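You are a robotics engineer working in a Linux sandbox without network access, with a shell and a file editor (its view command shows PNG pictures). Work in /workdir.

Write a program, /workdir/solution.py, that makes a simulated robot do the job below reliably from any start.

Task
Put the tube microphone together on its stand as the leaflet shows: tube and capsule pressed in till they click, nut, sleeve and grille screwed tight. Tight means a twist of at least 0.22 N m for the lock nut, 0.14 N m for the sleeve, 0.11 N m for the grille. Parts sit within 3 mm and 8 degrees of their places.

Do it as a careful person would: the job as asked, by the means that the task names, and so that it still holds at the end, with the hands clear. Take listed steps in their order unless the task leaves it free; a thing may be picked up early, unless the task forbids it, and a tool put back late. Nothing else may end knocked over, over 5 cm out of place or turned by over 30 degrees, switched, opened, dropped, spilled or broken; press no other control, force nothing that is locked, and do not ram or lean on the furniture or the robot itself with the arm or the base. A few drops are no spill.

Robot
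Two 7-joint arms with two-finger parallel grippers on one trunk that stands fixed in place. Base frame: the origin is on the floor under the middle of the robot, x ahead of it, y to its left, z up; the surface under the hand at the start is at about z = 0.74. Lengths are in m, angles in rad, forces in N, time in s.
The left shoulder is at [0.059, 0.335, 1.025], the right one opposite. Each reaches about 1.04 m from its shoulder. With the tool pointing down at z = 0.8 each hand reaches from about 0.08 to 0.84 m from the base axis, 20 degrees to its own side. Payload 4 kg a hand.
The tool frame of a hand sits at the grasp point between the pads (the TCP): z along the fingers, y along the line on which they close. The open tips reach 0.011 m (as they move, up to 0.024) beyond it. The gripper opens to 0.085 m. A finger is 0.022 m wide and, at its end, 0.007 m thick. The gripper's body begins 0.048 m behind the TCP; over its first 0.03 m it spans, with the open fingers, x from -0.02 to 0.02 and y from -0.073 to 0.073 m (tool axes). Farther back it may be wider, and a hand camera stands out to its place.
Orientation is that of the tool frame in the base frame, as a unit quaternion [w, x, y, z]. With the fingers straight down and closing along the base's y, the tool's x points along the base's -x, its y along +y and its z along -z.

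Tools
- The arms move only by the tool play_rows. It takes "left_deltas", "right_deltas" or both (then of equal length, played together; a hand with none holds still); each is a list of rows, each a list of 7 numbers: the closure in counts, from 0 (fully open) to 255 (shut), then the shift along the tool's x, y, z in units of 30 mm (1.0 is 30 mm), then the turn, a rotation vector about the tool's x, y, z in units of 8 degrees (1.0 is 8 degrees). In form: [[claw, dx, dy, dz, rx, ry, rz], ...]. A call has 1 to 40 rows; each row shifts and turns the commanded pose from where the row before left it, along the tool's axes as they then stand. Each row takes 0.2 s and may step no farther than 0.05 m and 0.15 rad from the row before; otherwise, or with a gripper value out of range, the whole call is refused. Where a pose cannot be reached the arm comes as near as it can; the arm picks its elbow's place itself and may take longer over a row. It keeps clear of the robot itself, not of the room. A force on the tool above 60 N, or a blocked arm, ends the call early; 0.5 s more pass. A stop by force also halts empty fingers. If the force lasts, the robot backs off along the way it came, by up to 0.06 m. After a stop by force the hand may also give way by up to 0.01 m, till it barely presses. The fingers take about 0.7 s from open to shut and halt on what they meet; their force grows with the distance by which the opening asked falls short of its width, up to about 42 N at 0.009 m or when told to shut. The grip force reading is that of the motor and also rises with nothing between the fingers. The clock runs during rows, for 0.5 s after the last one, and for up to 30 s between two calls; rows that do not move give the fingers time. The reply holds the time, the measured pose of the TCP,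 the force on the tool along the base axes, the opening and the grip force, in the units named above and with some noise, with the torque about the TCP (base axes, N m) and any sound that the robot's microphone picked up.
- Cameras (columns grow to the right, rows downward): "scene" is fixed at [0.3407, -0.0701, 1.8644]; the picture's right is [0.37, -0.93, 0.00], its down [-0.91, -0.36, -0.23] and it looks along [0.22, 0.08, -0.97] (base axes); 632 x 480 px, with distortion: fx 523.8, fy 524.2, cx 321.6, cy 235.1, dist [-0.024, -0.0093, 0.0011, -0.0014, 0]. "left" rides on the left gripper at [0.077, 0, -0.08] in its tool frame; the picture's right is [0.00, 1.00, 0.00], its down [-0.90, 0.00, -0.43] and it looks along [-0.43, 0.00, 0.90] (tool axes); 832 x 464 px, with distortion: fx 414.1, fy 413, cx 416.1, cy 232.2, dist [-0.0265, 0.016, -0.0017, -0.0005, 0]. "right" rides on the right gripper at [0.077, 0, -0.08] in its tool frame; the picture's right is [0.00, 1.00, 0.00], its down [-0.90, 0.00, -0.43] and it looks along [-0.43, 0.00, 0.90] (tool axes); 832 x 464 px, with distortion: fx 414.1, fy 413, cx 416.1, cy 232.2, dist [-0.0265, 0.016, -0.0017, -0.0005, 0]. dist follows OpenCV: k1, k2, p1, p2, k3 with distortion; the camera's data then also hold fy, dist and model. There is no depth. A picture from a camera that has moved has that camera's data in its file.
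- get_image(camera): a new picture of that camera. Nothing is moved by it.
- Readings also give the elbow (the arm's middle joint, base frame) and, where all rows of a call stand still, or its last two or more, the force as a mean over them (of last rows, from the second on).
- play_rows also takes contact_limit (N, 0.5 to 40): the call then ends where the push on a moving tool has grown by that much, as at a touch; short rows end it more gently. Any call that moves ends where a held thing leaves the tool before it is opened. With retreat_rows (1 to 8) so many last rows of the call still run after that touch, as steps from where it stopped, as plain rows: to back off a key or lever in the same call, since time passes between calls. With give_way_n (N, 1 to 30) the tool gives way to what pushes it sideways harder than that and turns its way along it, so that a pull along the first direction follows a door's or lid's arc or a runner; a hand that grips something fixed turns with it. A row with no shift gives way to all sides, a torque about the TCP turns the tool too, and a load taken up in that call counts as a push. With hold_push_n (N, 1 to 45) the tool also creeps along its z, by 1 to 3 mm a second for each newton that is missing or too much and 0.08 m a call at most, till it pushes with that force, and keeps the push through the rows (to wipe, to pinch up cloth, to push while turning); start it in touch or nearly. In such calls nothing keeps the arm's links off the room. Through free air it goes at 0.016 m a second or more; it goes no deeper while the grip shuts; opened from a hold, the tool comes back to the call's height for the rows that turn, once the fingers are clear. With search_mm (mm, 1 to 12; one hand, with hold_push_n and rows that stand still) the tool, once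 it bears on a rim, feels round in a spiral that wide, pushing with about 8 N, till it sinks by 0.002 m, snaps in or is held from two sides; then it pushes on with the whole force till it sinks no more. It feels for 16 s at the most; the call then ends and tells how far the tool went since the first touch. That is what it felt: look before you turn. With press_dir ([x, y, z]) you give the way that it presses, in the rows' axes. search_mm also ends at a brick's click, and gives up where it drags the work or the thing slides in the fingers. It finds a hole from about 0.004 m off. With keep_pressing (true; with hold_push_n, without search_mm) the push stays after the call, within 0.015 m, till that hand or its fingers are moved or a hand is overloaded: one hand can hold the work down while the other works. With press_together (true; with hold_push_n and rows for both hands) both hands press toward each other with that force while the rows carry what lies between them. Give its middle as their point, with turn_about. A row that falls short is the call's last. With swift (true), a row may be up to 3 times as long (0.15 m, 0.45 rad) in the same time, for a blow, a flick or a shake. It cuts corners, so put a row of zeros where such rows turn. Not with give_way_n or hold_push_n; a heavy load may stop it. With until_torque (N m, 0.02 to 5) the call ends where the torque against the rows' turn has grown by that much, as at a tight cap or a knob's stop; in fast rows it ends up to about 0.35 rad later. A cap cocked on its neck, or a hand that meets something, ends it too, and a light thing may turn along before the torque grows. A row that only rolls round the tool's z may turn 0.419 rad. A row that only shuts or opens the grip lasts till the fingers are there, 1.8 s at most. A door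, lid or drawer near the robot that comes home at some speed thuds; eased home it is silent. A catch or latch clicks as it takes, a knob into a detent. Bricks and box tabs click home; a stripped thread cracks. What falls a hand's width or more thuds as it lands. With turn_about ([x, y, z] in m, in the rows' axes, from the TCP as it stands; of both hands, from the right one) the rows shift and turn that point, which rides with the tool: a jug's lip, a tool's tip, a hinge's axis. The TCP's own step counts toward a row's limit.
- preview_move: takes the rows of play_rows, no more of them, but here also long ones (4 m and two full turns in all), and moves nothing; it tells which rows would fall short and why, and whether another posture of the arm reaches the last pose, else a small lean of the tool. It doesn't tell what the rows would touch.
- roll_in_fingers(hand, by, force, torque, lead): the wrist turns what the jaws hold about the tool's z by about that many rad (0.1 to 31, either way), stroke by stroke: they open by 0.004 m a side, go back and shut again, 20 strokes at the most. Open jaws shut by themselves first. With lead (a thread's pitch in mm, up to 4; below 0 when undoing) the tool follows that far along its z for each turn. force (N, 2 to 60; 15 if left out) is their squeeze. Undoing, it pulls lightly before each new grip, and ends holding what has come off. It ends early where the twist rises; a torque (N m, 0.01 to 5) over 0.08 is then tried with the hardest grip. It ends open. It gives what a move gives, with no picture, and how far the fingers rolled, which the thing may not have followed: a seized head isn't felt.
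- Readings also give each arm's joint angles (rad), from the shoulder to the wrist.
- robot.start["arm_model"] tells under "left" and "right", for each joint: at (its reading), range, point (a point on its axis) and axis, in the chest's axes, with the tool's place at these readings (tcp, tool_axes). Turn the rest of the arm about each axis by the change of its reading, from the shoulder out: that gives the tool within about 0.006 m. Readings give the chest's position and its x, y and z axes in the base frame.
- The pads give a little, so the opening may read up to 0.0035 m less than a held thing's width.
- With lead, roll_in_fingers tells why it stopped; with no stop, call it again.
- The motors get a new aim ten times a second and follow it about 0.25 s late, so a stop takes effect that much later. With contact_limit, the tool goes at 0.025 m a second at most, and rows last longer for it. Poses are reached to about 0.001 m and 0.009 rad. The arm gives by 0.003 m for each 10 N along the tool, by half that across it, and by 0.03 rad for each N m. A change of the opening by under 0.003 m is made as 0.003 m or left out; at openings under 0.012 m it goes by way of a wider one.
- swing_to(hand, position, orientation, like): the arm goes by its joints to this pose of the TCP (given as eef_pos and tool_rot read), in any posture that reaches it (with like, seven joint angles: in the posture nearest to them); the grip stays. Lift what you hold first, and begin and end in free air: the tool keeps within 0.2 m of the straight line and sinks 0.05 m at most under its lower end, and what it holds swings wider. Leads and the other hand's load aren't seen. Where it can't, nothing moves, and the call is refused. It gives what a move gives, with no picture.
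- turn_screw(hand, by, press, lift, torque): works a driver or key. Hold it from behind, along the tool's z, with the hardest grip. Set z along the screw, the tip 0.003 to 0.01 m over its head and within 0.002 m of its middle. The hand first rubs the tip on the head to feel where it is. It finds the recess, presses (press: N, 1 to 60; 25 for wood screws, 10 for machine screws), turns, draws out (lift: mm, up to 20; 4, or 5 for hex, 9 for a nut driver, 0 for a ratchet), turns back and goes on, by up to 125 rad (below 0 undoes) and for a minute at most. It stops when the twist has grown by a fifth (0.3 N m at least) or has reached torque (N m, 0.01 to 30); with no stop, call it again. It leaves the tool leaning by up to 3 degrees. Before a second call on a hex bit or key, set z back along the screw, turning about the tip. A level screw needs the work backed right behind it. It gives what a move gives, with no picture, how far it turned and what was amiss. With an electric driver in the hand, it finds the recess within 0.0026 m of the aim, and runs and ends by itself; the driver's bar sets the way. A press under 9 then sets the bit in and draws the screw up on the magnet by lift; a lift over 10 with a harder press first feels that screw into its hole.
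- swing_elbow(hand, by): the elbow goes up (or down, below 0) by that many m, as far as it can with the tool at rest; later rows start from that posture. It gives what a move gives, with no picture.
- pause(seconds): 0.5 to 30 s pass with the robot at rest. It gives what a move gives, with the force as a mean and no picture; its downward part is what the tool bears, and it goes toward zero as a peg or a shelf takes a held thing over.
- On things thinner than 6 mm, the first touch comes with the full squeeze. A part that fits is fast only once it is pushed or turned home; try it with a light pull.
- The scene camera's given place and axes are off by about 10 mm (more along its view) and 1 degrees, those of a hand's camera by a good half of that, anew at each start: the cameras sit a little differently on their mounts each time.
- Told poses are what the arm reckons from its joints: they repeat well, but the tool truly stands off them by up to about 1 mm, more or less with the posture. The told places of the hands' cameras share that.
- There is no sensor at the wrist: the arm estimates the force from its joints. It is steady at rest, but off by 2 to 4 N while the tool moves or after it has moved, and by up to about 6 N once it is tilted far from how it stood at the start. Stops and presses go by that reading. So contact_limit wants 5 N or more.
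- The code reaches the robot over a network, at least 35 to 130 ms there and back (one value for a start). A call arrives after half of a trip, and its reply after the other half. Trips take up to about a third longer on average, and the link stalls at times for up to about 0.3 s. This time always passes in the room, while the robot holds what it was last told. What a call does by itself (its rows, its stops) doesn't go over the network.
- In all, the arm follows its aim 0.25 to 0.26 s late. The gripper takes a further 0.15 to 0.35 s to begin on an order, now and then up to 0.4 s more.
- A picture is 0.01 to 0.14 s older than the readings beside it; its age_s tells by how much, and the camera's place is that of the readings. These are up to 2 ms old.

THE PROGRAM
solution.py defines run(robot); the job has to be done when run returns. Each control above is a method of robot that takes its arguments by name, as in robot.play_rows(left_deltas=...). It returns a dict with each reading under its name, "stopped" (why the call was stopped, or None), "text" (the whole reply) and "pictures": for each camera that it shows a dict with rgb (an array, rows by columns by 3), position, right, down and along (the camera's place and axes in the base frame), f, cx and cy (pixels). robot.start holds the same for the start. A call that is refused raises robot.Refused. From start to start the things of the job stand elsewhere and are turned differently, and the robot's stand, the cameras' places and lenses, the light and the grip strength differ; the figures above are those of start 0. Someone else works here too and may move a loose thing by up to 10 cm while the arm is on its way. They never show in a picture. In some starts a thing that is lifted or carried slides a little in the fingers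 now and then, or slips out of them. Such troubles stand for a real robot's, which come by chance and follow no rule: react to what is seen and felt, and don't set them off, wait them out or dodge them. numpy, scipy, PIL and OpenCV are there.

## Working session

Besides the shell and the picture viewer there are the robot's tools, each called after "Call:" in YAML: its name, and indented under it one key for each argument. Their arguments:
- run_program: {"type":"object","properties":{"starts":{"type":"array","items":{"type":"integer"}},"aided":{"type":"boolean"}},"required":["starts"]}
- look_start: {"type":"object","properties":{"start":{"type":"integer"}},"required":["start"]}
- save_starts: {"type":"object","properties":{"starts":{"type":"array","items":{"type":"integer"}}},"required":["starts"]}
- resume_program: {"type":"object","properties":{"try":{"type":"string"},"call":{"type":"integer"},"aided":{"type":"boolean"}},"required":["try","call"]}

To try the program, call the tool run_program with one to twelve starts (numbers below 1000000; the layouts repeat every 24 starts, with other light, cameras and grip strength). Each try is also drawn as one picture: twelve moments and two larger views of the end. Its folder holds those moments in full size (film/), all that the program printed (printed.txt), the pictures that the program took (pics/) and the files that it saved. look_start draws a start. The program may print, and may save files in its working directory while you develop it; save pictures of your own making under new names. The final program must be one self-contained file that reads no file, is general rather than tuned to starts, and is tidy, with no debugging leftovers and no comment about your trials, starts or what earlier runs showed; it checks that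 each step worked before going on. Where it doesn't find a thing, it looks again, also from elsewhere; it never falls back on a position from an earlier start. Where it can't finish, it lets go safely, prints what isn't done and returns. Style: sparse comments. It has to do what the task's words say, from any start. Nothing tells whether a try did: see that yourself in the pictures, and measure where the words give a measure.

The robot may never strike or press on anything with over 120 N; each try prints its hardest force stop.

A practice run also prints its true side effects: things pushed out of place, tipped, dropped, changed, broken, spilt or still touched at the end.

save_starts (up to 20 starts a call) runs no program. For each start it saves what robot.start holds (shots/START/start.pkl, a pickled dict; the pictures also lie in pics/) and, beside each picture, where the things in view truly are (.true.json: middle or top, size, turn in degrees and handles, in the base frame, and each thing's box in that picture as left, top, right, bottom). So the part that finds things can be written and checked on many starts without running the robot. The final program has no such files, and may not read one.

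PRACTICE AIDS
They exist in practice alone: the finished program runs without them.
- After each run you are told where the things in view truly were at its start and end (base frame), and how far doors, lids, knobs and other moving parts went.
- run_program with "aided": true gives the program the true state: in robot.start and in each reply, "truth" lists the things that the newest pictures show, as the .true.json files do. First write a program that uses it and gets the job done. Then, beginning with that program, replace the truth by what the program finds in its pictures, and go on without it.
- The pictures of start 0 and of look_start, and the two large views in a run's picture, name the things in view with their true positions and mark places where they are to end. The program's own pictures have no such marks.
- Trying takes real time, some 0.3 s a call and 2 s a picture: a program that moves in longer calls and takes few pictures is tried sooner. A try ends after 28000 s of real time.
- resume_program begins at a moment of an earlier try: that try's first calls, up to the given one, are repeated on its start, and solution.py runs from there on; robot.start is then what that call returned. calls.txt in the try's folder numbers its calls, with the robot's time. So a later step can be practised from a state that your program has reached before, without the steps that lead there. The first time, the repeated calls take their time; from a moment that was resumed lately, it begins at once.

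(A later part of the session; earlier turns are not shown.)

```bash
cd /workdir; cat src/60_job.py
```

```text
# ---------------------------------------------------------------- the job

class Thread:
    """Where a screwed part is gripped (mm), its turns, the push that keeps what is below from spinning, and its twist."""

    def __init__(self, low, bite, turns, push, twist):
        self.low, self.bite, self.turns, self.push, self.twist = low * MM, bite * MM, turns, push, twist


THREADS = {"nut": Thread(4, 8, 6, 5, 0.22), "sleeve": Thread(60, 10, 3, 18, 0.14), "grille": Thread(20, 10, 3, 17, 0.11)}
PLUGS = ("tube", "capsule")
ASIDES = (0, 0, 5, -5, 9, -9)
SIDE_VIEWS = {(0.09, 0.08, 0): 0, (0.06, 0.04, 0): 1, (0.09, 0.14, 0.04): 0.5}  # aside, back, down: cost
SQUEEZE, HOME = 12 * MM, 2.5 * MM
STIFFNESS = 1400  # N for each m by which the commanded pose lies beyond a firm stop
FAST, SLOW = 0.4, 0.05  # rad a row
STEPS = {"ring": "rubber ring on the spigot", "mount": "shock mount on the post", "nut": "lock nut screwed tight",
         "body": "body in the cup", "tube": "tube pressed in", "sleeve": "sleeve screwed tight",
         "capsule": "capsule pressed in", "grille": "grille screwed tight", "filter": "pop filter in its socket"}


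def orbit(local, angle):
    """The step that turns the tool about the z axis of the frame in which its pose is given."""
    change = inv(local) @ spin(Z, angle) @ local
    return np.r_[change[:3, 3], turn_of(change[:3, :3])]


class Job(Scout):
    def __init__(self, robot):
        super().__init__(robot)
        self.done, self.last_place = [], np.array([0.6, 0, TABLE])
        self.dislike, self.choice, self.wound, self.reseated = collections.Counter(), None, 0, set()

    def assemble(self):
        self.persist("survey", self.explore)
        for name in PARTS:
            self.dislike.clear()
            self.persist(name, lambda: self.work_on(name))
            self.done.append(name)

    def persist(self, title, step):
        """Takes a step until it tells that it is done, and gets the hands free after each trouble."""
        for _ in range(12):
            try:
                if step():
                    return
            except Trouble as trouble:
                print(f"{title}: {trouble}; trying again")
                self.dislike[self.choice] += 1.5 * isinstance(trouble, Unreachable)
                self.recover()
        raise Trouble(f"no success with the {title}")

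    def work_on(self, name):
        """Takes the next step with a part; tells whether that finished it."""
        bench, holding = self.bench, [hand for hand in self.hands if hand.cargo]
        for lost in ("base", name):
            if lost in bench.missing:
                self.find(lost, bench.poses[lost][:3, 3] if lost in bench.poses else self.last_place)
        if name in bench.fitted:
            home = self.inspect(self.nearest_hand(bench.seat(name)[:3, 3]), name)
        elif holding:
            home = self.place(holding[0])
        else:
            plan = self.approach(name)
            self.pick(name, plan)
            if not plan.place:
                self.put_down(plan.hand)
                return False
            home = self.place(plan.hand)
        if name in THREADS:
            self.screw(name)
        elif not home or name in PLUGS and not self.clicked():
            self.push_home(name)
        return True

    def recover(self):
        """Gets the hands free, with whatever they still hold put down."""
        for hand in self.hands:
            if hand.cargo and hand.holds(hand.grasp.width):
                hand.slide(raised(hand.pose, 0.03 + PARTS[hand.cargo].sinks * self.over_seat(hand)), contact_limit=15)
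                with contextlib.suppress(Trouble):
                    self.put_down(hand)
                    continue
            if hand.cargo and not hand.holds(hand.grasp.width):
                self.lose(hand)
            if not hand.cargo and hand.side not in self.parked:
                hand.grip(max(hand.asked, hand.width + 0.012 * hand.holds(hand.width)))
                hand.slide(backed(hand.pose, 0.05), contact_limit=15)

    def over_seat(self, hand):
        place = apply(inv(self.bench.seat(hand.cargo)) @ hand.pose, hand.held[:3, 3])
        return norm(place[:2]) < 0.012 and place[2] < PARTS[hand.cargo].sinks + 0.015

    def lose(self, hand):
        """The part has left the fingers: it may be on its seat, or anywhere."""
        if self.over_seat(hand):
            self.bench.fitted[hand.cargo] = inv(self.bench.poses["base"]) @ self.bench.seat(hand.cargo)
        else:
            self.bench.missing.add(hand.cargo)
        self.last_place = hand.pose[:3, 3]
        hand.let_go(hand.grasp.width + 0.008)

    # ------------------------------------------------------------ picking up

    def choose(self, name, earlier):
        dislike = self.dislike.copy()
        if earlier:
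            dislike[self.choice] -= 0.5
        unsure = name in PLUGS and stands(self.bench.poses[name])  # its ends can be told apart only where it lies
        plan = Plan() if unsure else plan_transfer(self.hands, self.bench, name, dislike)
        if plan.cost > 3.5:
            shift = plan_shift(self.hands, self.bench, name, dislike)
            plan = shift if shift.cost + 1.5 < plan.cost else plan
        if not np.isfinite(plan.cost):
            self.bench.missing.add(name)
            raise Trouble("no way to grip it")
        self.choice = plan.hand.side, plan.grasp.key
        return plan

    def confirm(self, name, view, reach, anywhere=False):
        if not self.spot(name, view, reach, anywhere):
            self.bench.missing.add(name)
            raise Trouble("it is not where it was")

    def middle_of(self, name):
        return apply(self.bench.poses[name], PARTS[name].middle)

    def orient_tube(self):
        """Looks squarely at the side of the tube, where its two ends can be told apart."""
        middle, poses = self.middle_of("tube"), self.bench.poses
        views = self.views_of(self.nearest_hand(middle), middle, 0.17, (0, 15), ("tube",), across=poses["tube"][:3, 2])
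        if views:
            self.confirm("tube", views[-1], 8 * MM, anywhere=True)
            poses["tube"] = tube_way_round(poses["tube"], views)
        return middle if norm(self.middle_of("tube") - middle) > 0.025 else self.middle_of("tube")

    def approach(self, name):
        """Plans how to take a part, and plans again from a close look until the plan stands."""
        plan, oriented_at = None, np.zeros(3)
        for looks in range(5):
            if name == "tube" and norm(self.middle_of(name) - oriented_at) > 0.011:
                plan, oriented_at = None, self.orient_tube()
                continue
            earlier, plan = plan, self.choose(name, plan)
            hand, stand_off = plan.hand, backed(plan.pick.tool, STAND_OFF)
            hand.grip(plan.pick.opening)
            off, askew = apart(hand.pose, stand_off)
            if not earlier or off > 0.02 or askew > 0.2:
                self.go(hand, stand_off, plan.pick.posture)
            if earlier and (off < 0.05 and askew < 0.7 or looks > 2):
                return plan
            view = hand.picture()
            self.confirm(name, view, 8 * MM, anywhere=True)
            for other, pose in list(self.bench.poses.items()):
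                if other not in (name, "base") and SHAPES[other].hull.at(pose).distance(self.middle_of(name)) < 0.07:
                    self.spot(other, view, 3 * MM)
        raise Trouble("it does not stay in one place")

    def pick(self, name, plan):
        hand, bench, grasp, width = plan.hand, self.bench, plan.grasp, plan.grasp.width
        local = inv(bench.levelled(name)) @ plan.pick.tool
        hand.move(backed(plan.pick.tool, STAND_OFF / 2))
        self.confirm(name, hand.picture(), 3 * MM)
        tool = bench.levelled(name) @ local
        self.dislike[self.choice] += 1.5
        if hand.slide(tool, step=0.01, contact_limit=8):
            raise Trouble("the hand touched something on its way")
        hand.move(tool, within=0.8 * MM)
        hand.grip(width - (4 * MM if name == "ring" or grasp.key[0] == "ends" else SQUEEZE))
        for _ in range(3 * (name == "ring")):  # the fingers bounce on the rubber
            if not hand.play([np.zeros(6)] * 5)["stopped"]:
                break
        if not hand.holds(width):
            hand.grip(plan.pick.opening)
            raise Trouble("the fingers did not shut on it")
        self.dislike[self.choice] -= 1.5 if plan.place else 1
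        if name in KEYED:
            grasp.tool = local
        hand.take(name, grasp, tool @ inv(grasp.tool))
        del bench.poses[name]
        if hand.slide(raised(hand.pose, 0.05), step=0.008, contact_limit=30):
            raise Trouble(f"it could not be lifted: {hand.reading['stopped']}")
        if not stands(hand.pose @ hand.held):
            self.glance(hand)

    def put_down(self, hand):
        name = hand.cargo
        for lift in (0, 0.008, 0.02):  # the fingertips may reach the table before the part does
            move = rate_lays(hand, self.bench, name, hand.grasp, hand.pose[:3, 3], lift)
            if np.isfinite(move.cost):
                break
        else:
            raise Trouble("no place to put it down")
        self.go(hand, raised(move.tool, 0.05), move.posture)
        self.glance(hand)
        rest = move.tool @ inv(hand.grasp.tool)
        drop = apply(hand.pose @ hand.held, PARTS[name].middle)[2] - apply(rest, PARTS[name].middle)[2]
        self.lower(hand, raised(hand.pose, 0.003 - drop))
        self.bench.poses[name] = raised(rest, -lift)
        hand.let_go(move.opening)
        hand.move(backed(hand.pose, 0.05), within=5 * MM)

    # ------------------------------------------------------------ setting a part on its seat

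    def place(self, hand):
        """Sets the held part on its seat and lets go; tells whether it is right down."""
        name, part = hand.cargo, PARTS[hand.cargo]
        for attempt in range(len(ASIDES) if name in KEYED else 3):
            move = cheapest(rate_places(hand, self.bench, name, hand.grasp, [self.bench.seat(name)],
                                        KEYED.get(name, ROUND), part.sinks + RISE))
            if not np.isfinite(move.cost):
                raise Trouble("the hand cannot bring it to its seat")
            tool = self.line_up(hand, move, attempt > 0)
            if tool is None:
                hand.move(raised(hand.pose, 0.04), within=5 * MM)
                self.find("base", self.bench.poses["base"][:3, 3])
            elif self.feel_in(hand, tool, attempt):
                break
            else:
                hand.move(raised(tool, part.sinks + RISE), within=5 * MM)
        else:
            self.dislike[self.choice] += 1
            raise Trouble("it does not go onto its seat")
        if name == "filter":
            self.stand_upright(hand, tool)
        if name in PLUGS and not self.clicked() or name == "filter":
            self.press(hand, tool, 25 if name in PLUGS else 20)
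        if not hand.holds(hand.grasp.width):
            raise Trouble("it has left the fingers")
        self.bench.fitted[name] = inv(self.bench.poses["base"]) @ self.bench.seat(name)
        hand.let_go(move.opening)
        hand.move(backed(hand.pose, 0.05), within=5 * MM)
        self.wound = 0
        return self.inspect(hand, name, hand.picture(), part.proud if name in THREADS else HOME)

    def line_up(self, hand, move, doubt):
        """Brings the held part just over its seat; gives the tool's pose with it seated, or None if the base is gone."""
        name, part, views = hand.cargo, PARTS[hand.cargo], []
        aside = self.side_view(hand, raised(move.tool, part.sinks + RISE))
        if np.isfinite(aside.cost):
            self.go(hand, aside.tool, aside.posture)
            views.append(self.glance(hand))
            if not self.sight_base(views, name):
                return None
        hover = raised(self.seating(hand, move.tool), part.sinks + RISE)
        self.go(hand, hover, move.posture)
        for height in (part.sinks + 0.012, part.sinks + 0.003):
            views.append(self.glance(hand, doubt))
            if not self.sight_base(views, name):
                return None
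            tool = self.seating(hand, move.tool)
            hand.move(raised(tool, height), step=0.012, within=0.8 * MM)
        return tool

    def side_view(self, hand, hover):
        """A Move beside the pose over the seat, from where the camera sees the base past the held part."""
        tools = np.array([raised(hover, -down) @ frame((0, side * y, -back)) for y, back, down in SIDE_VIEWS for side in (1, -1)])
        paths, obstacles = np.stack([tools, (tools + hover) / 2, np.broadcast_to(hover, tools.shape)], 1), self.obstacles(hand)
        cost, postures = hand.rate(paths, obstacles)
        cost += np.where(hand.gap(np.nan_to_num(postures), obstacles) > 0.02, np.repeat([*SIDE_VIEWS.values()], 2), np.inf)
        foot = np.r_[self.bench.seat(hand.cargo)[:2, 3], TABLE + 0.04]
        sights = np.array([apply(inv(tool @ CAMERA), foot) for tool in tools])
        cost += 1.5 * (np.abs(sights[:, :2]) > sights[:, 2:] * (0.9, 0.5)).any(1)
        return cheapest(Move(c, tool, hand.width, q) for c, tool, q in zip(cost, tools, postures))

    def seating(self, hand, near):
        """The tool pose, near a given one, at which the held part is on its seat."""
        seat = self.bench.seat(hand.cargo)
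        angle = heading((inv(seat) @ near @ hand.held)[:3, 0])
        angle = min(KEYED.get(hand.cargo, [angle]), key=lambda option: abs(wrapped(option - angle)))
        tool = seat @ spin(Z, angle) @ inv(hand.held)
        if apart(tool, near)[1] > 12 * DEG:
            hand.grasp.tool = inv(hand.held)
            if not np.isfinite(rate_places(hand, self.bench, hand.cargo, hand.grasp, [seat], [angle], RISE)[0].cost):
                raise Trouble("it has turned too far in the fingers")
        return tool

    def lower(self, hand, tool, limit=6):
        """Down until the held part bears on something; gives how far above the pose the tool then is."""
        hand.slide(raised(tool, -0.006), step=0.0015, contact_limit=limit)
        return hand.pose[2, 3] - tool[2, 3]

    def feel_in(self, hand, tool, attempt):
        """Lowers the held part and feels for its seat; tells whether it went in."""
        name, part = hand.cargo, PARTS[hand.cargo]
        hand.sounds = hand.other.sounds = ""

        def proud(slack=0):
            return hand.pose[2, 3] - tool[2, 3] > part.proud + slack and hand.holds(hand.grasp.width)

        if name == "filter" and ASIDES[attempt]:  # its foot is hardest to place by sight along the fingers
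            tool = shifted(tool, unit(tool[:3, 2] * (1, 1, 0)) * ASIDES[attempt] * MM)
            hand.move(raised(tool, part.sinks + 0.003), within=0.8 * MM)
        self.lower(hand, tool)
        if proud():
            self.glance(hand, name == "mount")
            tool = raised(tool, self.seating(hand, tool)[2, 3] - tool[2, 3])
        if proud() and name == "mount":  # a harder push on its eye would only tip it in the fingers
            return False
        if proud():
            self.lower(hand, tool, 9)
        if not proud():
            return True
        felt = hand.play([np.zeros(6)] * 3, hold_push_n=9, press_dir=(-hand.pose[2, :3]).tolist(), search_mm=4)["stopped"]
        return not proud(1.5 * MM * ("two sides" in (felt or "")))

    def stand_upright(self, hand, tool):
        """The filter leans by as much as the hand had to go aside to find the socket; this turns it back about its foot."""
        foot = hand.pose @ hand.held
        lean = np.cross(hand.pose[:3, 3] - tool[:3, 3], Z) / (hand.pose[2, 3] - foot[2, 3])
        if norm(lean) > 0.5 * DEG:
            hand.slide(frame(foot[:3, 3], turn(0.85 * lean)) @ frame(-foot[:3, 3]) @ hand.pose, step=0.001, contact_limit=12)

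    def inspect(self, hand, name, view=None, home=HOME):
        """Makes sure by sight that a part is on its seat, and tells whether it is right down; looks again if in doubt."""
        bench = self.bench
        if view and name != "filter":  # too tall for one close view
            sighting = self.sight_seated(name, [view], False)
            if sighting.score > 0.2 and self.accept(name, sighting, home):
                return True
        views = self.views_of(hand, apply(bench.seat(name), PARTS[name].middle), 0.2, (45, 45), (name,))
        if not views or not self.sight_base(views[:1], name):
            bench.missing.add("base")
            raise Trouble("the base is not where it was")
        for view in views:
            self.register(view, name)
        square, askew = (self.sight_seated(name, views, askew) for askew in (False, True))
        sighting = best_of([square, askew.doubted(0.75)])
        if self.accept(name, sighting, home):
            return True
        if name != "filter" and self.accept(name, sighting, PARTS[name].proud):
            return False
        if name == "ring" and sighting.credible and apart(sighting.pose, bench.seat(name))[0] < 8 * MM:  # cocked on the spigot
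            bench.fitted[name] = inv(bench.poses["base"]) @ sighting.pose
            return False
        del bench.fitted[name]
        self.last_place = bench.seat(name)[:3, 3]
        if sighting.credible:
            bench.poses[name] = sighting.pose
        else:
            bench.missing.add(name)
        raise Trouble("it is not on its seat")

    def accept(self, name, sighting, proud):
        """If a sighting shows a part on its seat, notes how it sits there."""
        seat = self.bench.seat(name)
        off = inv(seat) @ sighting.pose
        aside = norm(apply(off, PARTS[name].middle * (name == "filter"))[:2])
        askew = norm(turn_of(off[:3, :3])[:3 if name in KEYED else 2])
        if not sighting.credible or aside > 3 * MM or off[2, 3] > proud or askew > 5 * DEG:
            return False
        play = frame(off[:3, 3] * ((1, 1, 0) if name in ("mount", "body") else (0, 0, name in THREADS)))
        self.bench.fitted[name] = inv(self.bench.poses["base"]) @ seat @ play @ spin(Z, heading(off[:3, 0]) * (name == "mount"))
        return True

    # ------------------------------------------------------------ pressing and screwing

    def clicked(self):
        return any(sound in self.hands[0].sounds for sound in ("snap", "click"))

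    def press(self, hand, tool, *forces):
        """Pushes straight down to a pose's height with each of the forces in turn until it clicks, and eases off."""
        at_rest, sway = hand.read("wrist_force")[2], 1.5 * MM * (hand.cargo == "filter")  # so that its foot cannot jam
        for force in forces:
            more = max(force - hand.read("wrist_force")[2] + at_rest, 2)
            hand.sink(max(hand.pose[2, 3] - tool[2, 3], 0) + more / STIFFNESS, min(more + 6, 40), sway)
            if self.clicked():
                break
        hand.slide(hand.pose, step=0.006)

    def push_home(self, name):
        """Pushes on a seated part with the shut fingers; if that doesn't bring it down, it is to be taken off again."""
        bench, plan = self.bench, plan_push(self.hands, self.bench, name)
        if not np.isfinite(plan.cost):
            raise Trouble("no hand can push on it")
        hand, local = plan.hand, inv(bench.seat(name)) @ plan.pick.tool
        proud = bench.pose(name)[2, 3] - bench.seat(name)[2, 3]
        self.go(hand, raised(plan.pick.tool, 0.05), plan.pick.posture)
        self.sight_base([hand.picture()], name)
        hand.grip(0)
        tool = bench.seat(name) @ local
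        hand.move(raised(tool, proud + 0.008), within=0.8 * MM)
        self.lower(hand, tool)
        if name not in PLUGS:
            self.press(hand, tool, 25)
        elif not self.clicked():
            self.press(hand, tool, 30, 44, 54)
        hand.move(raised(tool, 0.05), within=5 * MM)
        hand.grip(0.05)
        silent = name in PLUGS and not self.clicked()
        if not self.inspect(hand, name, hand.picture()) or silent and name not in self.reseated:
            self.reseated.add(name)
            bench.poses[name] = bench.pose(name)
            del bench.fitted[name]
            raise Trouble("it does not go home")
        if silent:
            print(f"the {name} is pressed fully home, but no click was heard")

    def screw(self, name):
        """Runs a part down its thread and tightens it."""
        thread = THREADS[name]
        plan = plan_strokes(self.hands, self.bench, name, thread.low, thread.bite)
        if not np.isfinite(plan.cost):
            raise Trouble("no hand can turn it")
        hand = plan.hand
        hand.grip(plan.pick.opening)
        self.go(hand, backed(plan.pick.tool, 0.05), plan.pick.posture)
        if not self.sight_base([hand.picture()], None):
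            self.bench.missing.add("base")
            raise Trouble("the base is not where it was")
        start = self.bench.seat(name) @ plan.grasp.tool
        if hand.slide(start, step=0.01, contact_limit=8):
            raise Trouble("the hand touched something on its way")
        while (left := thread.turns * 2 * np.pi - 0.6 - self.wound) > 0.3:
            self.wound += max(self.stroke(plan, start, left, FAST, thread.push, 0.6)[0], 0.3)
        tight = self.tighten(plan, start, thread)
        hand.move(backed(start, 0.05), within=5 * MM)
        if not self.inspect(hand, name, hand.picture()):
            self.wound = 0
            raise Trouble("it has not gone down its thread")
        if not tight:
            raise Trouble("it does not get tight")

    def tighten(self, plan, start, thread):
        """Turns slowly until more than the twist asked for has stopped the hand twice running, then a little more."""
        stalled = False
        for attempt in range(15):
            push, before = thread.push + 2.5 * (attempt // 5), stalled
            stalled = self.stroke(plan, start, 0.5 if before else 1.35, SLOW, push, max(thread.twist + 0.04, 0.17))[1]
            if stalled and before:
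                self.stroke(plan, start, 0.3, SLOW, push, 0.7)
                return True
        return False

    def stroke(self, plan, start, most, speed, push, twist):
        """Grips, turns while pushing down, lets go and turns back. Gives the angle, and whether the twist ended it."""
        hand, local, width = plan.hand, plan.grasp.tool, plan.grasp.width
        fastest, still = 0.14 if plan.grasp.key else FAST, [np.zeros(6)]
        speed = min(speed, fastest)
        angle = min(most, plan.place, 31 / (1 / speed + 1 / fastest))

        def arc(by, step):
            rows = int(abs(by) / step) + 1
            return [orbit(local, by / rows)] * rows

        hand.move(start, within=0.8 * MM)
        forth, back = still * 6 + arc(-angle, speed), still + arc(angle, fastest)
        stopped = hand.play(forth + back, [width - SQUEEZE] * len(forth) + [plan.pick.opening] * len(back),
                            hold_push_n=push, press_dir=(-start[2, :3]).tolist(), until_torque=twist)["stopped"]
        if hand.pose[2, 3] < start[2, 3] - 0.012:
            hand.grip(plan.pick.opening)
            raise Trouble("the fingers do not meet it on its thread")
        if not stopped:
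            return angle, False
        gripping = hand.holds(width)
        turned = (0.5 - heading((local @ inv(start) @ hand.pose @ inv(local))[:3, 0])) % (2 * np.pi) - 0.5
        hand.grip(plan.pick.opening)
        if turned > 0.2:
            hand.play(arc(turned, fastest))
        return turned if gripping else angle, gripping and "torque" in stopped

    def finish(self):
        """Leaves the hands empty and clear."""
        self.recover()
        for hand in self.hands:
            if hand.cargo:
                hand.slide(raised(hand.pose, TABLE - hand.pose[2, 3]), step=0.01, contact_limit=6)
                hand.let_go(hand.grasp.width + 0.012)
                hand.slide(backed(hand.pose, 0.05), contact_limit=10)
            with contextlib.suppress(Trouble):
                self.park(hand)


def run(robot):
    job = Job(robot)
    try:
        job.assemble()
    except (Trouble, ArithmeticError, LookupError, ValueError) as trouble:
        print(f"Stopped: {trouble}")
    with contextlib.suppress(Trouble):
        job.finish()
    left = [step for name, step in STEPS.items() if name not in job.done]
    print("Not done: " + "; ".join(left) if left else "The microphone is assembled.")
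```

```bash
cd /workdir; cat src/40_arm.py; cat dev/t18.py; ls runs/039_start414 | head -40
```

```text
# ---------------------------------------------------------------- arms

OPEN = 0.085
CAMERA = frame((0.077, 0, -0.08), turn(Y * -25.5 * DEG) @ turn(Z * 90 * DEG))
DOWN = turn(Y * np.pi)
ROOM = (Solids.one(frame((0, 0, 0.6)), (0.14, 0.38, 0.34))            # the trunk
        + Solids.one(frame((1.4, 0, 1)), (0.32, 2, 1))                 # the wall
        + Solids.one(frame((0.7, -1.1, 0.45)), (0.6, 0.5, 0.5)))       # the shelf beside the table


def rotations(axis, angle):
    k = np.cross(np.eye(3), axis)
    angle = np.asarray(angle)[..., None, None]
    return np.eye(3) + np.sin(angle) * k + (1 - np.cos(angle)) * (k @ k)


def times(matrix, vector):
    return (matrix @ np.asarray(vector)[..., None])[..., 0]


def dot(a, b):
    return (a * b).sum(-1)


def wrapped(angle):
    return (angle + np.pi) % (2 * np.pi) - np.pi


def angle_about(axis, a, b):
    return np.arctan2(dot(np.cross(a, b), axis), dot(a, b) - dot(a, axis) * dot(b, axis))


def angle_giving(m, axis, u, value, sign):
    """The turn of u about the axis after which its dot product with m has the value."""
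    fixed = dot(m, axis) * dot(u, axis)
    a, b = dot(m, u) - fixed, dot(m, np.cross(axis, u))
    ratio = (value - fixed) / np.hypot(a, b)
    return wrapped(np.arctan2(b, a) + sign * np.arccos(np.where(np.abs(ratio) <= 1, ratio, np.nan)))


class Chain:
    """Kinematics of one arm."""
    SWIVELS = np.repeat(np.linspace(-2.1, 2.1, 15), 2)
    FLIPS = np.tile([1, -1], 15)

    def __init__(self, start, side):
        model = start["arm_model"][side]
        moved = frame(start["chest position"], turn(turn_of(np.array(start["chest axes"]).T)))
        self.points, self.axes, self.limits = np.zeros((7, 3)), np.zeros((7, 3)), np.array(model["range"])
        for j, (point, axis, angle) in enumerate(zip(model["point"], unit(model["axis"]), model["at"])):
            self.points[j], self.axes[j] = apply(moved, point), moved[:3, :3] @ axis
            moved = moved @ frame(point) @ spin(axis, -angle) @ frame(-np.array(point))
        self.tool = moved @ frame(model["tcp"], turn(turn_of(np.array(model["tool_axes"]).T)))
        self.shoulder = self.points[0] + self.axes[0] * dot(self.points[1] - self.points[0], self.axes[0])
        self.wrist = apply(inv(self.tool), self.points[5])

    def forward(self, q):
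        """Tool poses and joint places for postures."""
        axes, shift, joints = np.eye(3), np.zeros(q.shape[:-1] + (3,)), []
        for j in range(7):
            joints.append(times(axes, self.points[j]) + shift)
            axes = axes @ rotations(self.axes[j], q[..., j])
            shift = joints[-1] - times(axes, self.points[j])
        tool = np.zeros(q.shape[:-1] + (4, 4))
        tool[..., :3, :3], tool[..., :3, 3] = axes @ self.tool[:3, :3], times(axes, self.tool[:3, 3]) + shift
        tool[..., 3, 3] = 1
        return tool, np.stack(joints, -2)

    def inverse(self, tools):
        """For each tool pose one posture for each elbow swivel and wrist flip; nan where there is none."""
        p, a = self.points, self.axes
        aim = (times(tools[..., :3, :3], self.wrist) + tools[..., :3, 3] - self.shoulder)[..., None, :]
        swivel = rotations(a[2], self.SWIVELS)
        fore, upper = p[5] - p[3], p[3] - p[2] - times(swivel.swapaxes(1, 2), self.shoulder - p[2])
        q4 = angle_giving(upper, a[3], fore, (dot(aim, aim) - dot(fore, fore) - dot(upper, upper)) / 2, 1)
        elbow = swivel @ rotations(a[3], q4)
        reach = times(elbow, fore) + times(swivel, upper)
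        q2 = angle_giving(Z, a[1], reach, aim[..., 2], np.sign(a[1, 1]))
        q1 = angle_about(a[0], times(rotations(a[1], q2), reach), aim)
        arm = rotations(a[0], q1) @ rotations(a[1], q2) @ elbow
        rest = arm.swapaxes(-1, -2) @ (tools[..., None, :3, :3] @ self.tool[:3, :3].T)
        last = times(rest, a[6])
        q6 = angle_giving(a[4], a[5], a[6], dot(last, a[4]), self.FLIPS)
        q5 = angle_about(a[4], times(rotations(a[5], q6), a[6]), last)
        roll = (rotations(a[4], q5) @ rotations(a[5], q6)).swapaxes(-1, -2) @ rest
        q7 = angle_about(a[6], a[5], times(roll, a[5]))
        return np.stack(np.broadcast_arrays(q1, q2, self.SWIVELS, q4, q5, q6, q7), -1)

    def bent(self, q, places):
        """Postures near the given ones that bring the TCP to the places."""
        for _ in range(6):
            tools = self.forward(q[:, None] + np.vstack([np.zeros(7), 1e-4 * np.eye(7)]))[0][..., :3, 3]
            slope = (tools[:, 1:] - tools[:, :1]) / 1e-4
            pull = np.linalg.solve(slope.swapaxes(1, 2) @ slope + 1e-3 * np.eye(3), (places - tools[:, 0])[..., None])
            q = np.clip(q + np.clip((slope @ pull)[..., 0], -0.4, 0.4), *(self.limits + [0.15, -0.15]).T)
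        return q

    def strain(self, q):
        """How awkward postures are: near a limit, stretched out or with the wrist in line."""
        room = np.minimum(q - self.limits[:, 0], self.limits[:, 1] - q)
        cost = (np.maximum(0.5 - room, 0) ** 2).sum(-1) * 8 + 0.15 * q[..., 2] ** 2
        cost += 3 * np.maximum(0.8 - q[..., 3], 0) + 2 * np.maximum(0.3 - np.abs(q[..., 5]), 0)
        return np.where(room.min(-1) > 0.13, cost, np.inf)


def gripper_balls(width):
    """Balls (x, y, z, radius) that cover the gripper with its camera; the first 24 are the pads."""
    half, tip = width / MM / 2, fingertip(width) / MM
    balls = [(x, side * (half + 3.5), tip - z, 3.5) for side in (1, -1) for x in (-7.5, 0, 7.5) for z in (3.5, 11, 20, 32)]
    for side in (1, -1):
        balls += [(0, side * (half + 8), tip - z, 8.5) for z in (22, 32)]
        balls += [(x, side * (half + 13), tip - 47, 12) for x in (-5, 5)]
        balls += [(0, side * (half + 22), tip - 58, 16), (0, side * (half / 2 + 32), -68, 22), (0, side * 26, -68, 23)]
        balls += [(62, side * 22, -160, 40)]
    balls += [(0, 0, -70, 24), (0, 0, -104, 44), (0, 0, -135, 46), (85, 0, -92, 32), (70, 0, -125, 32)]
    balls += [(0, 0, z, 54) for z in (-175, -220, -265, -310)]
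    return np.array(balls) * MM


def spread_over(tools, balls):
    return np.einsum("...ij,nj->...ni", tools[..., :3, :3], balls[:, :3]) + tools[..., None, :3, 3]


def link(a, b, radius):
    along = unit(b - a)
    across = unit(np.cross(along, np.eye(3)[np.abs(along).argmin()]))
    pose = frame((a + b) / 2, np.array([across, np.cross(along, across), along]).T)
    return Solids.one(pose, (radius, radius, norm(b - a) / 2 + radius * 0.8), True)


def between(a, b, step):
    return np.linspace(a, b, int(np.abs(b - a).max() / step) + 2)


class Hand:
    """One arm with its gripper and camera. Poses are in the frame in which its pictures are told."""

    def __init__(self, robot, side):
        self.robot, self.side, self.reading = robot, side, robot.start
        self.chain = Chain(robot.start, side)
        self.mount, self.table, self.offsets = np.eye(4), None, []
        self.asked, self.sounds = OPEN, ""
        self.cargo, self.grasp, self.load = None, None, np.zeros((0, 4))
        self.held, self.gripped, self.down = None, None, None
        self.note_offset(robot.start["pictures"][side])
        self.other, self.aim, self.doubt = None, self.told(), 1

    def note_offset(self, picture):
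        self.offsets.append(picture["position"] - apply(self.told(), CAMERA[:3, 3]))

    def read(self, name):
        return np.array(self.reading[f"{self.side}_{name}"])

    def told(self):
        return frame(self.read("eef_pos"), Rotation.from_quat(np.roll(self.read("tool_rot"), -1)).as_matrix())

    @property
    def pose(self):
        return shifted(self.told(), np.mean(self.offsets, 0))

    @property
    def posture(self):
        return self.read("joint angles")

    @property
    def width(self):
        return float(np.clip(self.read("gripper_width"), 0, OPEN))

    def call(self, control, **arguments):
        try:
            self.reading = self.other.reading = getattr(self.robot, control)(**arguments)
        except self.robot.Refused as refusal:
            raise Trouble(f"{control} was refused: {refusal}") from None
        self.sounds = self.other.sounds = f"{self.sounds}{self.reading.get('heard') or ''}"
        return self.reading

    def take(self, name, grasp, pose):
        """Notes that the fingers have shut on a part with this pose; they bring it to their middle."""
        self.cargo, self.grasp, self.held = name, grasp, inv(self.pose) @ pose
        self.held[1, 3] -= apply(self.held, PARTS[name].middle)[1]
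        self.gripped, self.down = self.held, -self.pose[2, :3]
        points = SHAPES[name].points
        points = points[np.unique(np.round(points / 0.02), axis=0, return_index=True)[1]]
        self.load = np.c_[apply(self.held, points), np.full(len(points), 4 * MM)]

    def holds(self, width):
        return self.read("gripper_force") > 1.2 and abs(self.width + MM - width) < 4.5 * MM

    def let_go(self, opening):
        self.cargo, self.load = None, np.zeros((0, 4))
        self.grip(opening)

    def solids(self):
        joints, pose, half = self.chain.forward(self.posture)[1], self.pose, self.width / 2
        tip = fingertip(self.width)
        hand = Solids.one(frame((0, 0, -0.063)), (0.02, half / 2 + 0.052, 0.015))
        hand += Solids.one(frame((0.065, 0, -0.15)), (0.04, 0.05, 0.045))
        for side in (1, -1):
            hand += Solids.one(frame((0, side * (half + 0.0035), tip - 0.0188)), (0.011, 0.0035, 0.0188))
            hand += Solids.one(frame((0, side * (half + 0.008), tip - 0.027)), (0.008, 0.007, 0.014))
            hand += Solids.one(frame((0, side * (half + 0.018), tip - 0.052)), (0.016, 0.019, 0.014))
        arm = link(joints[1], joints[3], 0.06) + link(joints[3], joints[5], 0.05)
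        return hand.at(pose) + arm + link(joints[5], apply(pose, (0, 0, -0.115)), 0.046)

    def camera_solid(self):
        return Solids.one(self.pose @ frame((0.085, 0, -0.092)), (0.025, 0.025, 0.025))

    # ------------------------------------------------------------ planning

    def arm_gap(self, joints, solids):
        """Least distance of upper arm and forearm from the solids, the other shoulder and the table."""
        solids += Solids.one(frame(self.other.chain.shoulder + 0.1 * Z), (0.11, 0.11, 0.22), True)
        shares = np.linspace(0, 1, 6)[:, None]
        elbow = joints[..., None, 3, :]
        points = np.concatenate([elbow + (joints[..., None, 1, :] - elbow) * shares[:4],
                                 elbow + (joints[..., None, 5, :] - elbow) * shares], -2)
        return np.minimum(solids.distance(points), points[..., 2] - TABLE - 0.01).min(-1) - 0.06

    def gap(self, q, solids):
        """Least distance of arm, gripper and load from the solids and from what may lie on the table."""
        tools, joints = self.chain.forward(q)
        balls = np.vstack([gripper_balls(self.width)[::-1][:30], gripper_balls(self.width)[:24:4], self.load])
        points = spread_over(tools, balls)
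        hand = np.minimum(solids.distance(points), points[..., 2] - TABLE - 0.005) - balls[:, 3]
        return np.minimum(hand.min(-1), self.arm_gap(joints, solids))

    def rate(self, paths, solids):
        """Cost of each straight path of tool poses, and the best posture in which to start it."""
        q = self.chain.inverse(paths)
        cost = self.chain.strain(q).max(1)
        jump = np.nan_to_num(np.abs(np.diff(q, axis=1)).max((1, 3), initial=0), nan=9)
        cost += np.where(jump < 1.0, jump, np.inf) + 0.06 * np.nan_to_num(np.abs(q[:, 0] - self.posture)).sum(-1)
        order = np.argsort(cost, axis=1)[:, :5]
        cost = np.take_along_axis(cost, order, 1)
        q = np.take_along_axis(q, order[:, None, :, None], 2).swapaxes(1, 2)
        live = np.isfinite(cost)
        gap = self.arm_gap(self.chain.forward(q[live][:, [0, -1]])[1], solids).min(1)
        cost[live] += np.where(gap > 0.015, 25 * np.maximum(0.06 - gap, 0), np.inf)
        best = cost.argmin(1)
        return cost[np.arange(len(cost)), best], q[np.arange(len(cost)), best, 0]

    def route(self, goal, solids):
        """Postures from here to the goal between which the joints can go straight."""
        ends = np.array([self.posture, goal])
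        near_ends = self.gap(ends, solids) - 0.003

        def free(a, b):
            q = between(a, b, 0.04)
            away = np.abs(q[:, None] - ends).max(2)
            return (self.gap(q, solids) > np.minimum((near_ends + 0.04 * away).min(1), 0.025)).all()

        def shortened(path):
            short, at = [], 0
            while at < len(path) - 1:
                at = next(j for j in range(len(path) - 1, at, -1) if j == at + 1 or free(path[at], path[j]))
                short.append(path[at])
            return short

        if free(*ends):
            return [goal]
        shares = np.array([0.06, 0.28, 0.5, 0.72, 0.94])[:, None]
        a, b = self.chain.forward(ends)[0][:, :3, 3]
        for lift, back in sorted(itertools.product((0, 0.025, 0.05, 0.08, 0.12, 0.18), (0, 0.06, 0.12)), key=sum):
            places = a + (b - a) * shares + Z * lift - X * back * np.sin(np.pi * shares)
            path = [ends[0], *self.chain.bent(ends[0] + (ends[1] - ends[0]) * shares, places), goal]
            if all(map(free, path, path[1:])):
                return shortened(path)
        chance = np.random.default_rng(0)
        trees = [[[ends[0]]], [[ends[1]]]]
        for k in range(1500):
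            own, far = trees[k % 2], trees[1 - k % 2]
            wish = ends[0] + (ends[1] - ends[0]) * chance.uniform(-0.1, 1.1, 7) + chance.normal(0, 0.3 + k / 1500, 7)
            wish = np.clip(wish - np.eye(7)[1] * chance.uniform(0, 0.4), *(self.chain.limits + [0.2, -0.2]).T)
            branch = min(own, key=lambda path: norm(path[-1] - wish))
            wish = branch[-1] + (wish - branch[-1]) * min(1, chance.uniform(0.3, 2) / norm(wish - branch[-1]))
            if not free(branch[-1], wish):
                continue
            own.append(branch + [wish])
            meeting = min(far, key=lambda path: norm(path[-1] - wish))
            if free(wish, meeting[-1]):
                return shortened((own[-1] + meeting[::-1])[::-1 if k % 2 else 1])
        raise Unreachable(f"no free way for the {self.side} arm")

    # ------------------------------------------------------------ moving

    def swing(self, tools, postures):
        """To the last of the poses by the joints; where that is refused, halfway and on, or through all of them."""
        pose, half = tools[-1], len(tools) // 2
        place = pose[:3, 3] - np.mean(self.offsets, 0)
        try:
            reply = self.call("swing_to", hand=self.side, position=place.tolist(), like=postures[-1].tolist(),
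                              orientation=np.roll(Rotation.from_matrix(pose[:3, :3]).as_quat(), 1).tolist())
        except Trouble:
            if half < 4:
                return self.move(pose)
            self.swing(tools[:half + 1], postures[:half + 1])
            return self.swing(tools[half:], postures[half:])
        self.aim, self.doubt = frame(place, pose[:3, :3]), 0
        if reply["stopped"]:
            self.lose_aim()
            raise Trouble(f"the {self.side} arm was stopped: {reply['stopped']}")

    def travel(self, pose, posture, solids):
        """Goes by the joints, in legs that each keep the tool near a straight line."""
        corners = [self.posture] + self.route(posture, solids)
        for a, b in zip(corners, corners[1:]):
            q = between(a, b, 0.05)
            tools = self.chain.forward(q)[0]
            if b is corners[-1]:
                tools[-1] = pose
            at = 0
            while at < len(q) - 1:
                to = next(j for j in range(len(q) - 1, at, -1) if self.near_line(tools[at:j + 1, :3, 3]))
                self.swing(tools[at:to + 1], q[at:to + 1])
                at = to

    @staticmethod
    def near_line(points):
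        stray = norm(points - np.linspace(points[0], points[-1], len(points))).max()
        return stray < 0.15 and points[:, 2].min() > points[[0, -1], 2].min() - 0.03

    def lose_aim(self):
        self.aim, self.doubt = self.told(), 0.5

    def play(self, steps, widths=None, **options):
        """Plays steps (shift and turn, in the tool's axes) and keeps track of the pose that is commanded."""
        widths = np.clip(widths or [self.asked] * len(steps), 0, OPEN)
        rows = np.c_[np.round(255 * (1 - widths / OPEN)), np.array(steps) / np.repeat([0.03, 8 * DEG], 3)]
        reply = self.call("play_rows", **{f"{self.side}_deltas": (rows.round(6) + 0).tolist()}, **options)
        self.asked = widths[-1]
        for step in steps:
            self.aim = self.aim @ nudge(step)
        astray = apart(self.aim, self.told())[0] > 3 * MM
        if reply["stopped"] or "hold_push_n" in options or astray and self.doubt > 0.4:
            self.lose_aim()
        elif np.any(steps) and not astray:
            self.aim = part_way(self.aim, self.told(), self.doubt)
            self.doubt /= 1 + self.doubt
        return reply

    def steps_to(self, goal, step):
        here = shifted(self.aim, np.mean(self.offsets, 0))
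        way, twist = goal[:3, 3] - here[:3, 3], turn_of(here[:3, :3].T @ goal[:3, :3])
        count = int(np.clip(np.ceil(max(norm(way) / step, norm(twist) / 0.1)), 1, 38))
        return [np.r_[way @ here[:3, :3] @ turn(twist * k / count), twist] / count for k in range(count)]

    def slide(self, goal, step=0.02, **options):
        """Straight to a pose; tells why it was stopped, if it was."""
        return self.play(self.steps_to(goal, step), **options)["stopped"]

    def sink(self, depth, limit, sway=0.0):
        """Lowers the commanded pose, swaying it round on the way, and keeps track of it even if the tool cannot follow."""
        rows = np.arange(int(np.clip(np.ceil(depth / MM), 1, 38)) + 1)
        path = np.c_[sway * np.cos(rows), sway * np.sin(rows), -depth * rows / rows[-1]]
        path[[0, -1], :2], self.doubt = 0, 0
        self.play([np.r_[step @ self.aim[:3, :3], 0, 0, 0] for step in np.diff(path, axis=0)], contact_limit=limit)

    def move(self, goal, step=0.02, within=3 * MM):
        """Straight to a pose through free air."""
        off, askew = apart(self.pose, goal)
        if off < min(within, MM) and askew < 0.015:
            return
        stopped, aim = self.slide(goal, step, contact_limit=10), goal
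        for _ in range(4):
            if stopped or apart(self.pose, goal)[0] < within:
                break
            aim = shifted(aim, 0.4 * np.clip(goal[:3, 3] - self.pose[:3, 3], -2 * MM, 2 * MM))
            stopped = self.slide(aim, contact_limit=10)
        off, askew = apart(self.pose, goal)
        if stopped:
            raise Trouble(f"the {self.side} hand did not get to its place: {stopped}")
        if off > max(within, 3 * MM) or askew > 0.05:
            raise Unreachable(f"the {self.side} hand cannot reach its place")

    def grip(self, width):
        if abs(np.clip(width, 0, OPEN) - self.asked) > 0.3 * MM or width > self.width + 3 * MM:
            for _ in range(2):  # a bounce on the pads or a late start ends the call early
                stopped = self.play([np.zeros(6)], [width])["stopped"]
                if not stopped and (abs(self.width - self.asked) < 2 * MM or self.read("gripper_force") > 1.2):
                    break

    def picture(self):
        picture = self.robot.get_image(camera=self.side)["pictures"][self.side]
        self.note_offset(picture)
        return View(picture, self.mount, self.solids() + self.other.solids() + self.other.camera_solid(), self.table)
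from common import *
def fingers(v,w):
    half,tip=w/2,fingertip(w)
    hand=Solids.one(frame((0,0,-0.063)),(0.02,half/2+0.052,0.015))
    for side in (1,-1):
        hand += Solids.one(frame((0, side * (half + 0.0035), tip - 0.0188)), (0.011, 0.0035, 0.0188))
        hand += Solids.one(frame((0, side * (half + 0.008), tip - 0.027)), (0.008, 0.007, 0.014))
        hand += Solids.one(frame((0, side * (half + 0.018), tip - 0.052)), (0.016, 0.019, 0.014))
    return hand.at(v.tool)
def load(r,tag):
    s=pickle.load(open(sorted(glob.glob(f'{rundir(r)}/state_*{tag}*.pkl'))[0],'rb')); b=Bench(); vars(b).update(s['bench']); return b,{h['side']:h for h in s['hands']}
def hview(r,n,H,w=None):
    side=[l.split()[2] for l in open(rundir(r)+'/log.txt') if l.startswith(f'#{n} ')][0]
    v=runview(r,n,H[side]['mount']); v.table=H[side]['table']
    if w is not None: v.blockers=fingers(v,w)
    return v
def save(ims,c,name='a'):
    ims=ims+[ims[0]*0]*(-len(ims)%c); cv2.imwrite(f'/workdir/pics/{name}.png',np.vstack([np.hstack(ims[k:k+c]) for k in range(0,len(ims),c)])[...,::-1])
if __name__=='__main__':
    b,H=load('025_start36','mount'); ims=[]
    for n in (65,67,69,72):
        v=hview('025_start36',n,H,0.054)
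        im=(255*(np.clip(v.raw,0,255)/255.)**0.5).astype(np.uint8)[130:464,170:620]
        ims.append(cv2.resize(im,None,fx=2,fy=2,interpolation=cv2.INTER_CUBIC))
    save(ims,2)
calls.txt
film
film.png
log.txt
ov_068_001_spot_ring.jpg
ov_068_002_spot_mount.jpg
ov_070_003_spot_ring.jpg
ov_077_004_held_ring.jpg
ov_077_005_base.jpg
ov_079_006_held_ring.jpg
ov_079_007_base.jpg
ov_081_008_held_ring.jpg
ov_081_009_base.jpg
ov_086_010_seated_ring.jpg
ov_090_011_spot_mount.jpg
ov_092_012_spot_mount.jpg
ov_097_013_held_mount.jpg
ov_097_014_base.jpg
ov_099_015_held_mount.jpg
ov_099_016_base.jpg
ov_101_017_held_mount.jpg
ov_101_018_base.jpg
ov_106_019_seated_mount.jpg
ov_110_020_spot_nut.jpg
ov_112_021_spot_nut.jpg
ov_117_022_held_nut.jpg
ov_117_023_base.jpg
ov_119_024_held_nut.jpg
ov_119_025_base.jpg
ov_122_026_held_nut.jpg
ov_122_027_base.jpg
ov_127_028_seated_nut.jpg
ov_130_029_base.jpg
ov_202_030_seated_nut.jpg
ov_206_031_spot_body.jpg
ov_208_032_spot_body.jpg
ov_213_033_held_body.jpg
ov_213_034_base.jpg
ov_215_035_held_body.jpg
ov_215_036_base.jpg
```

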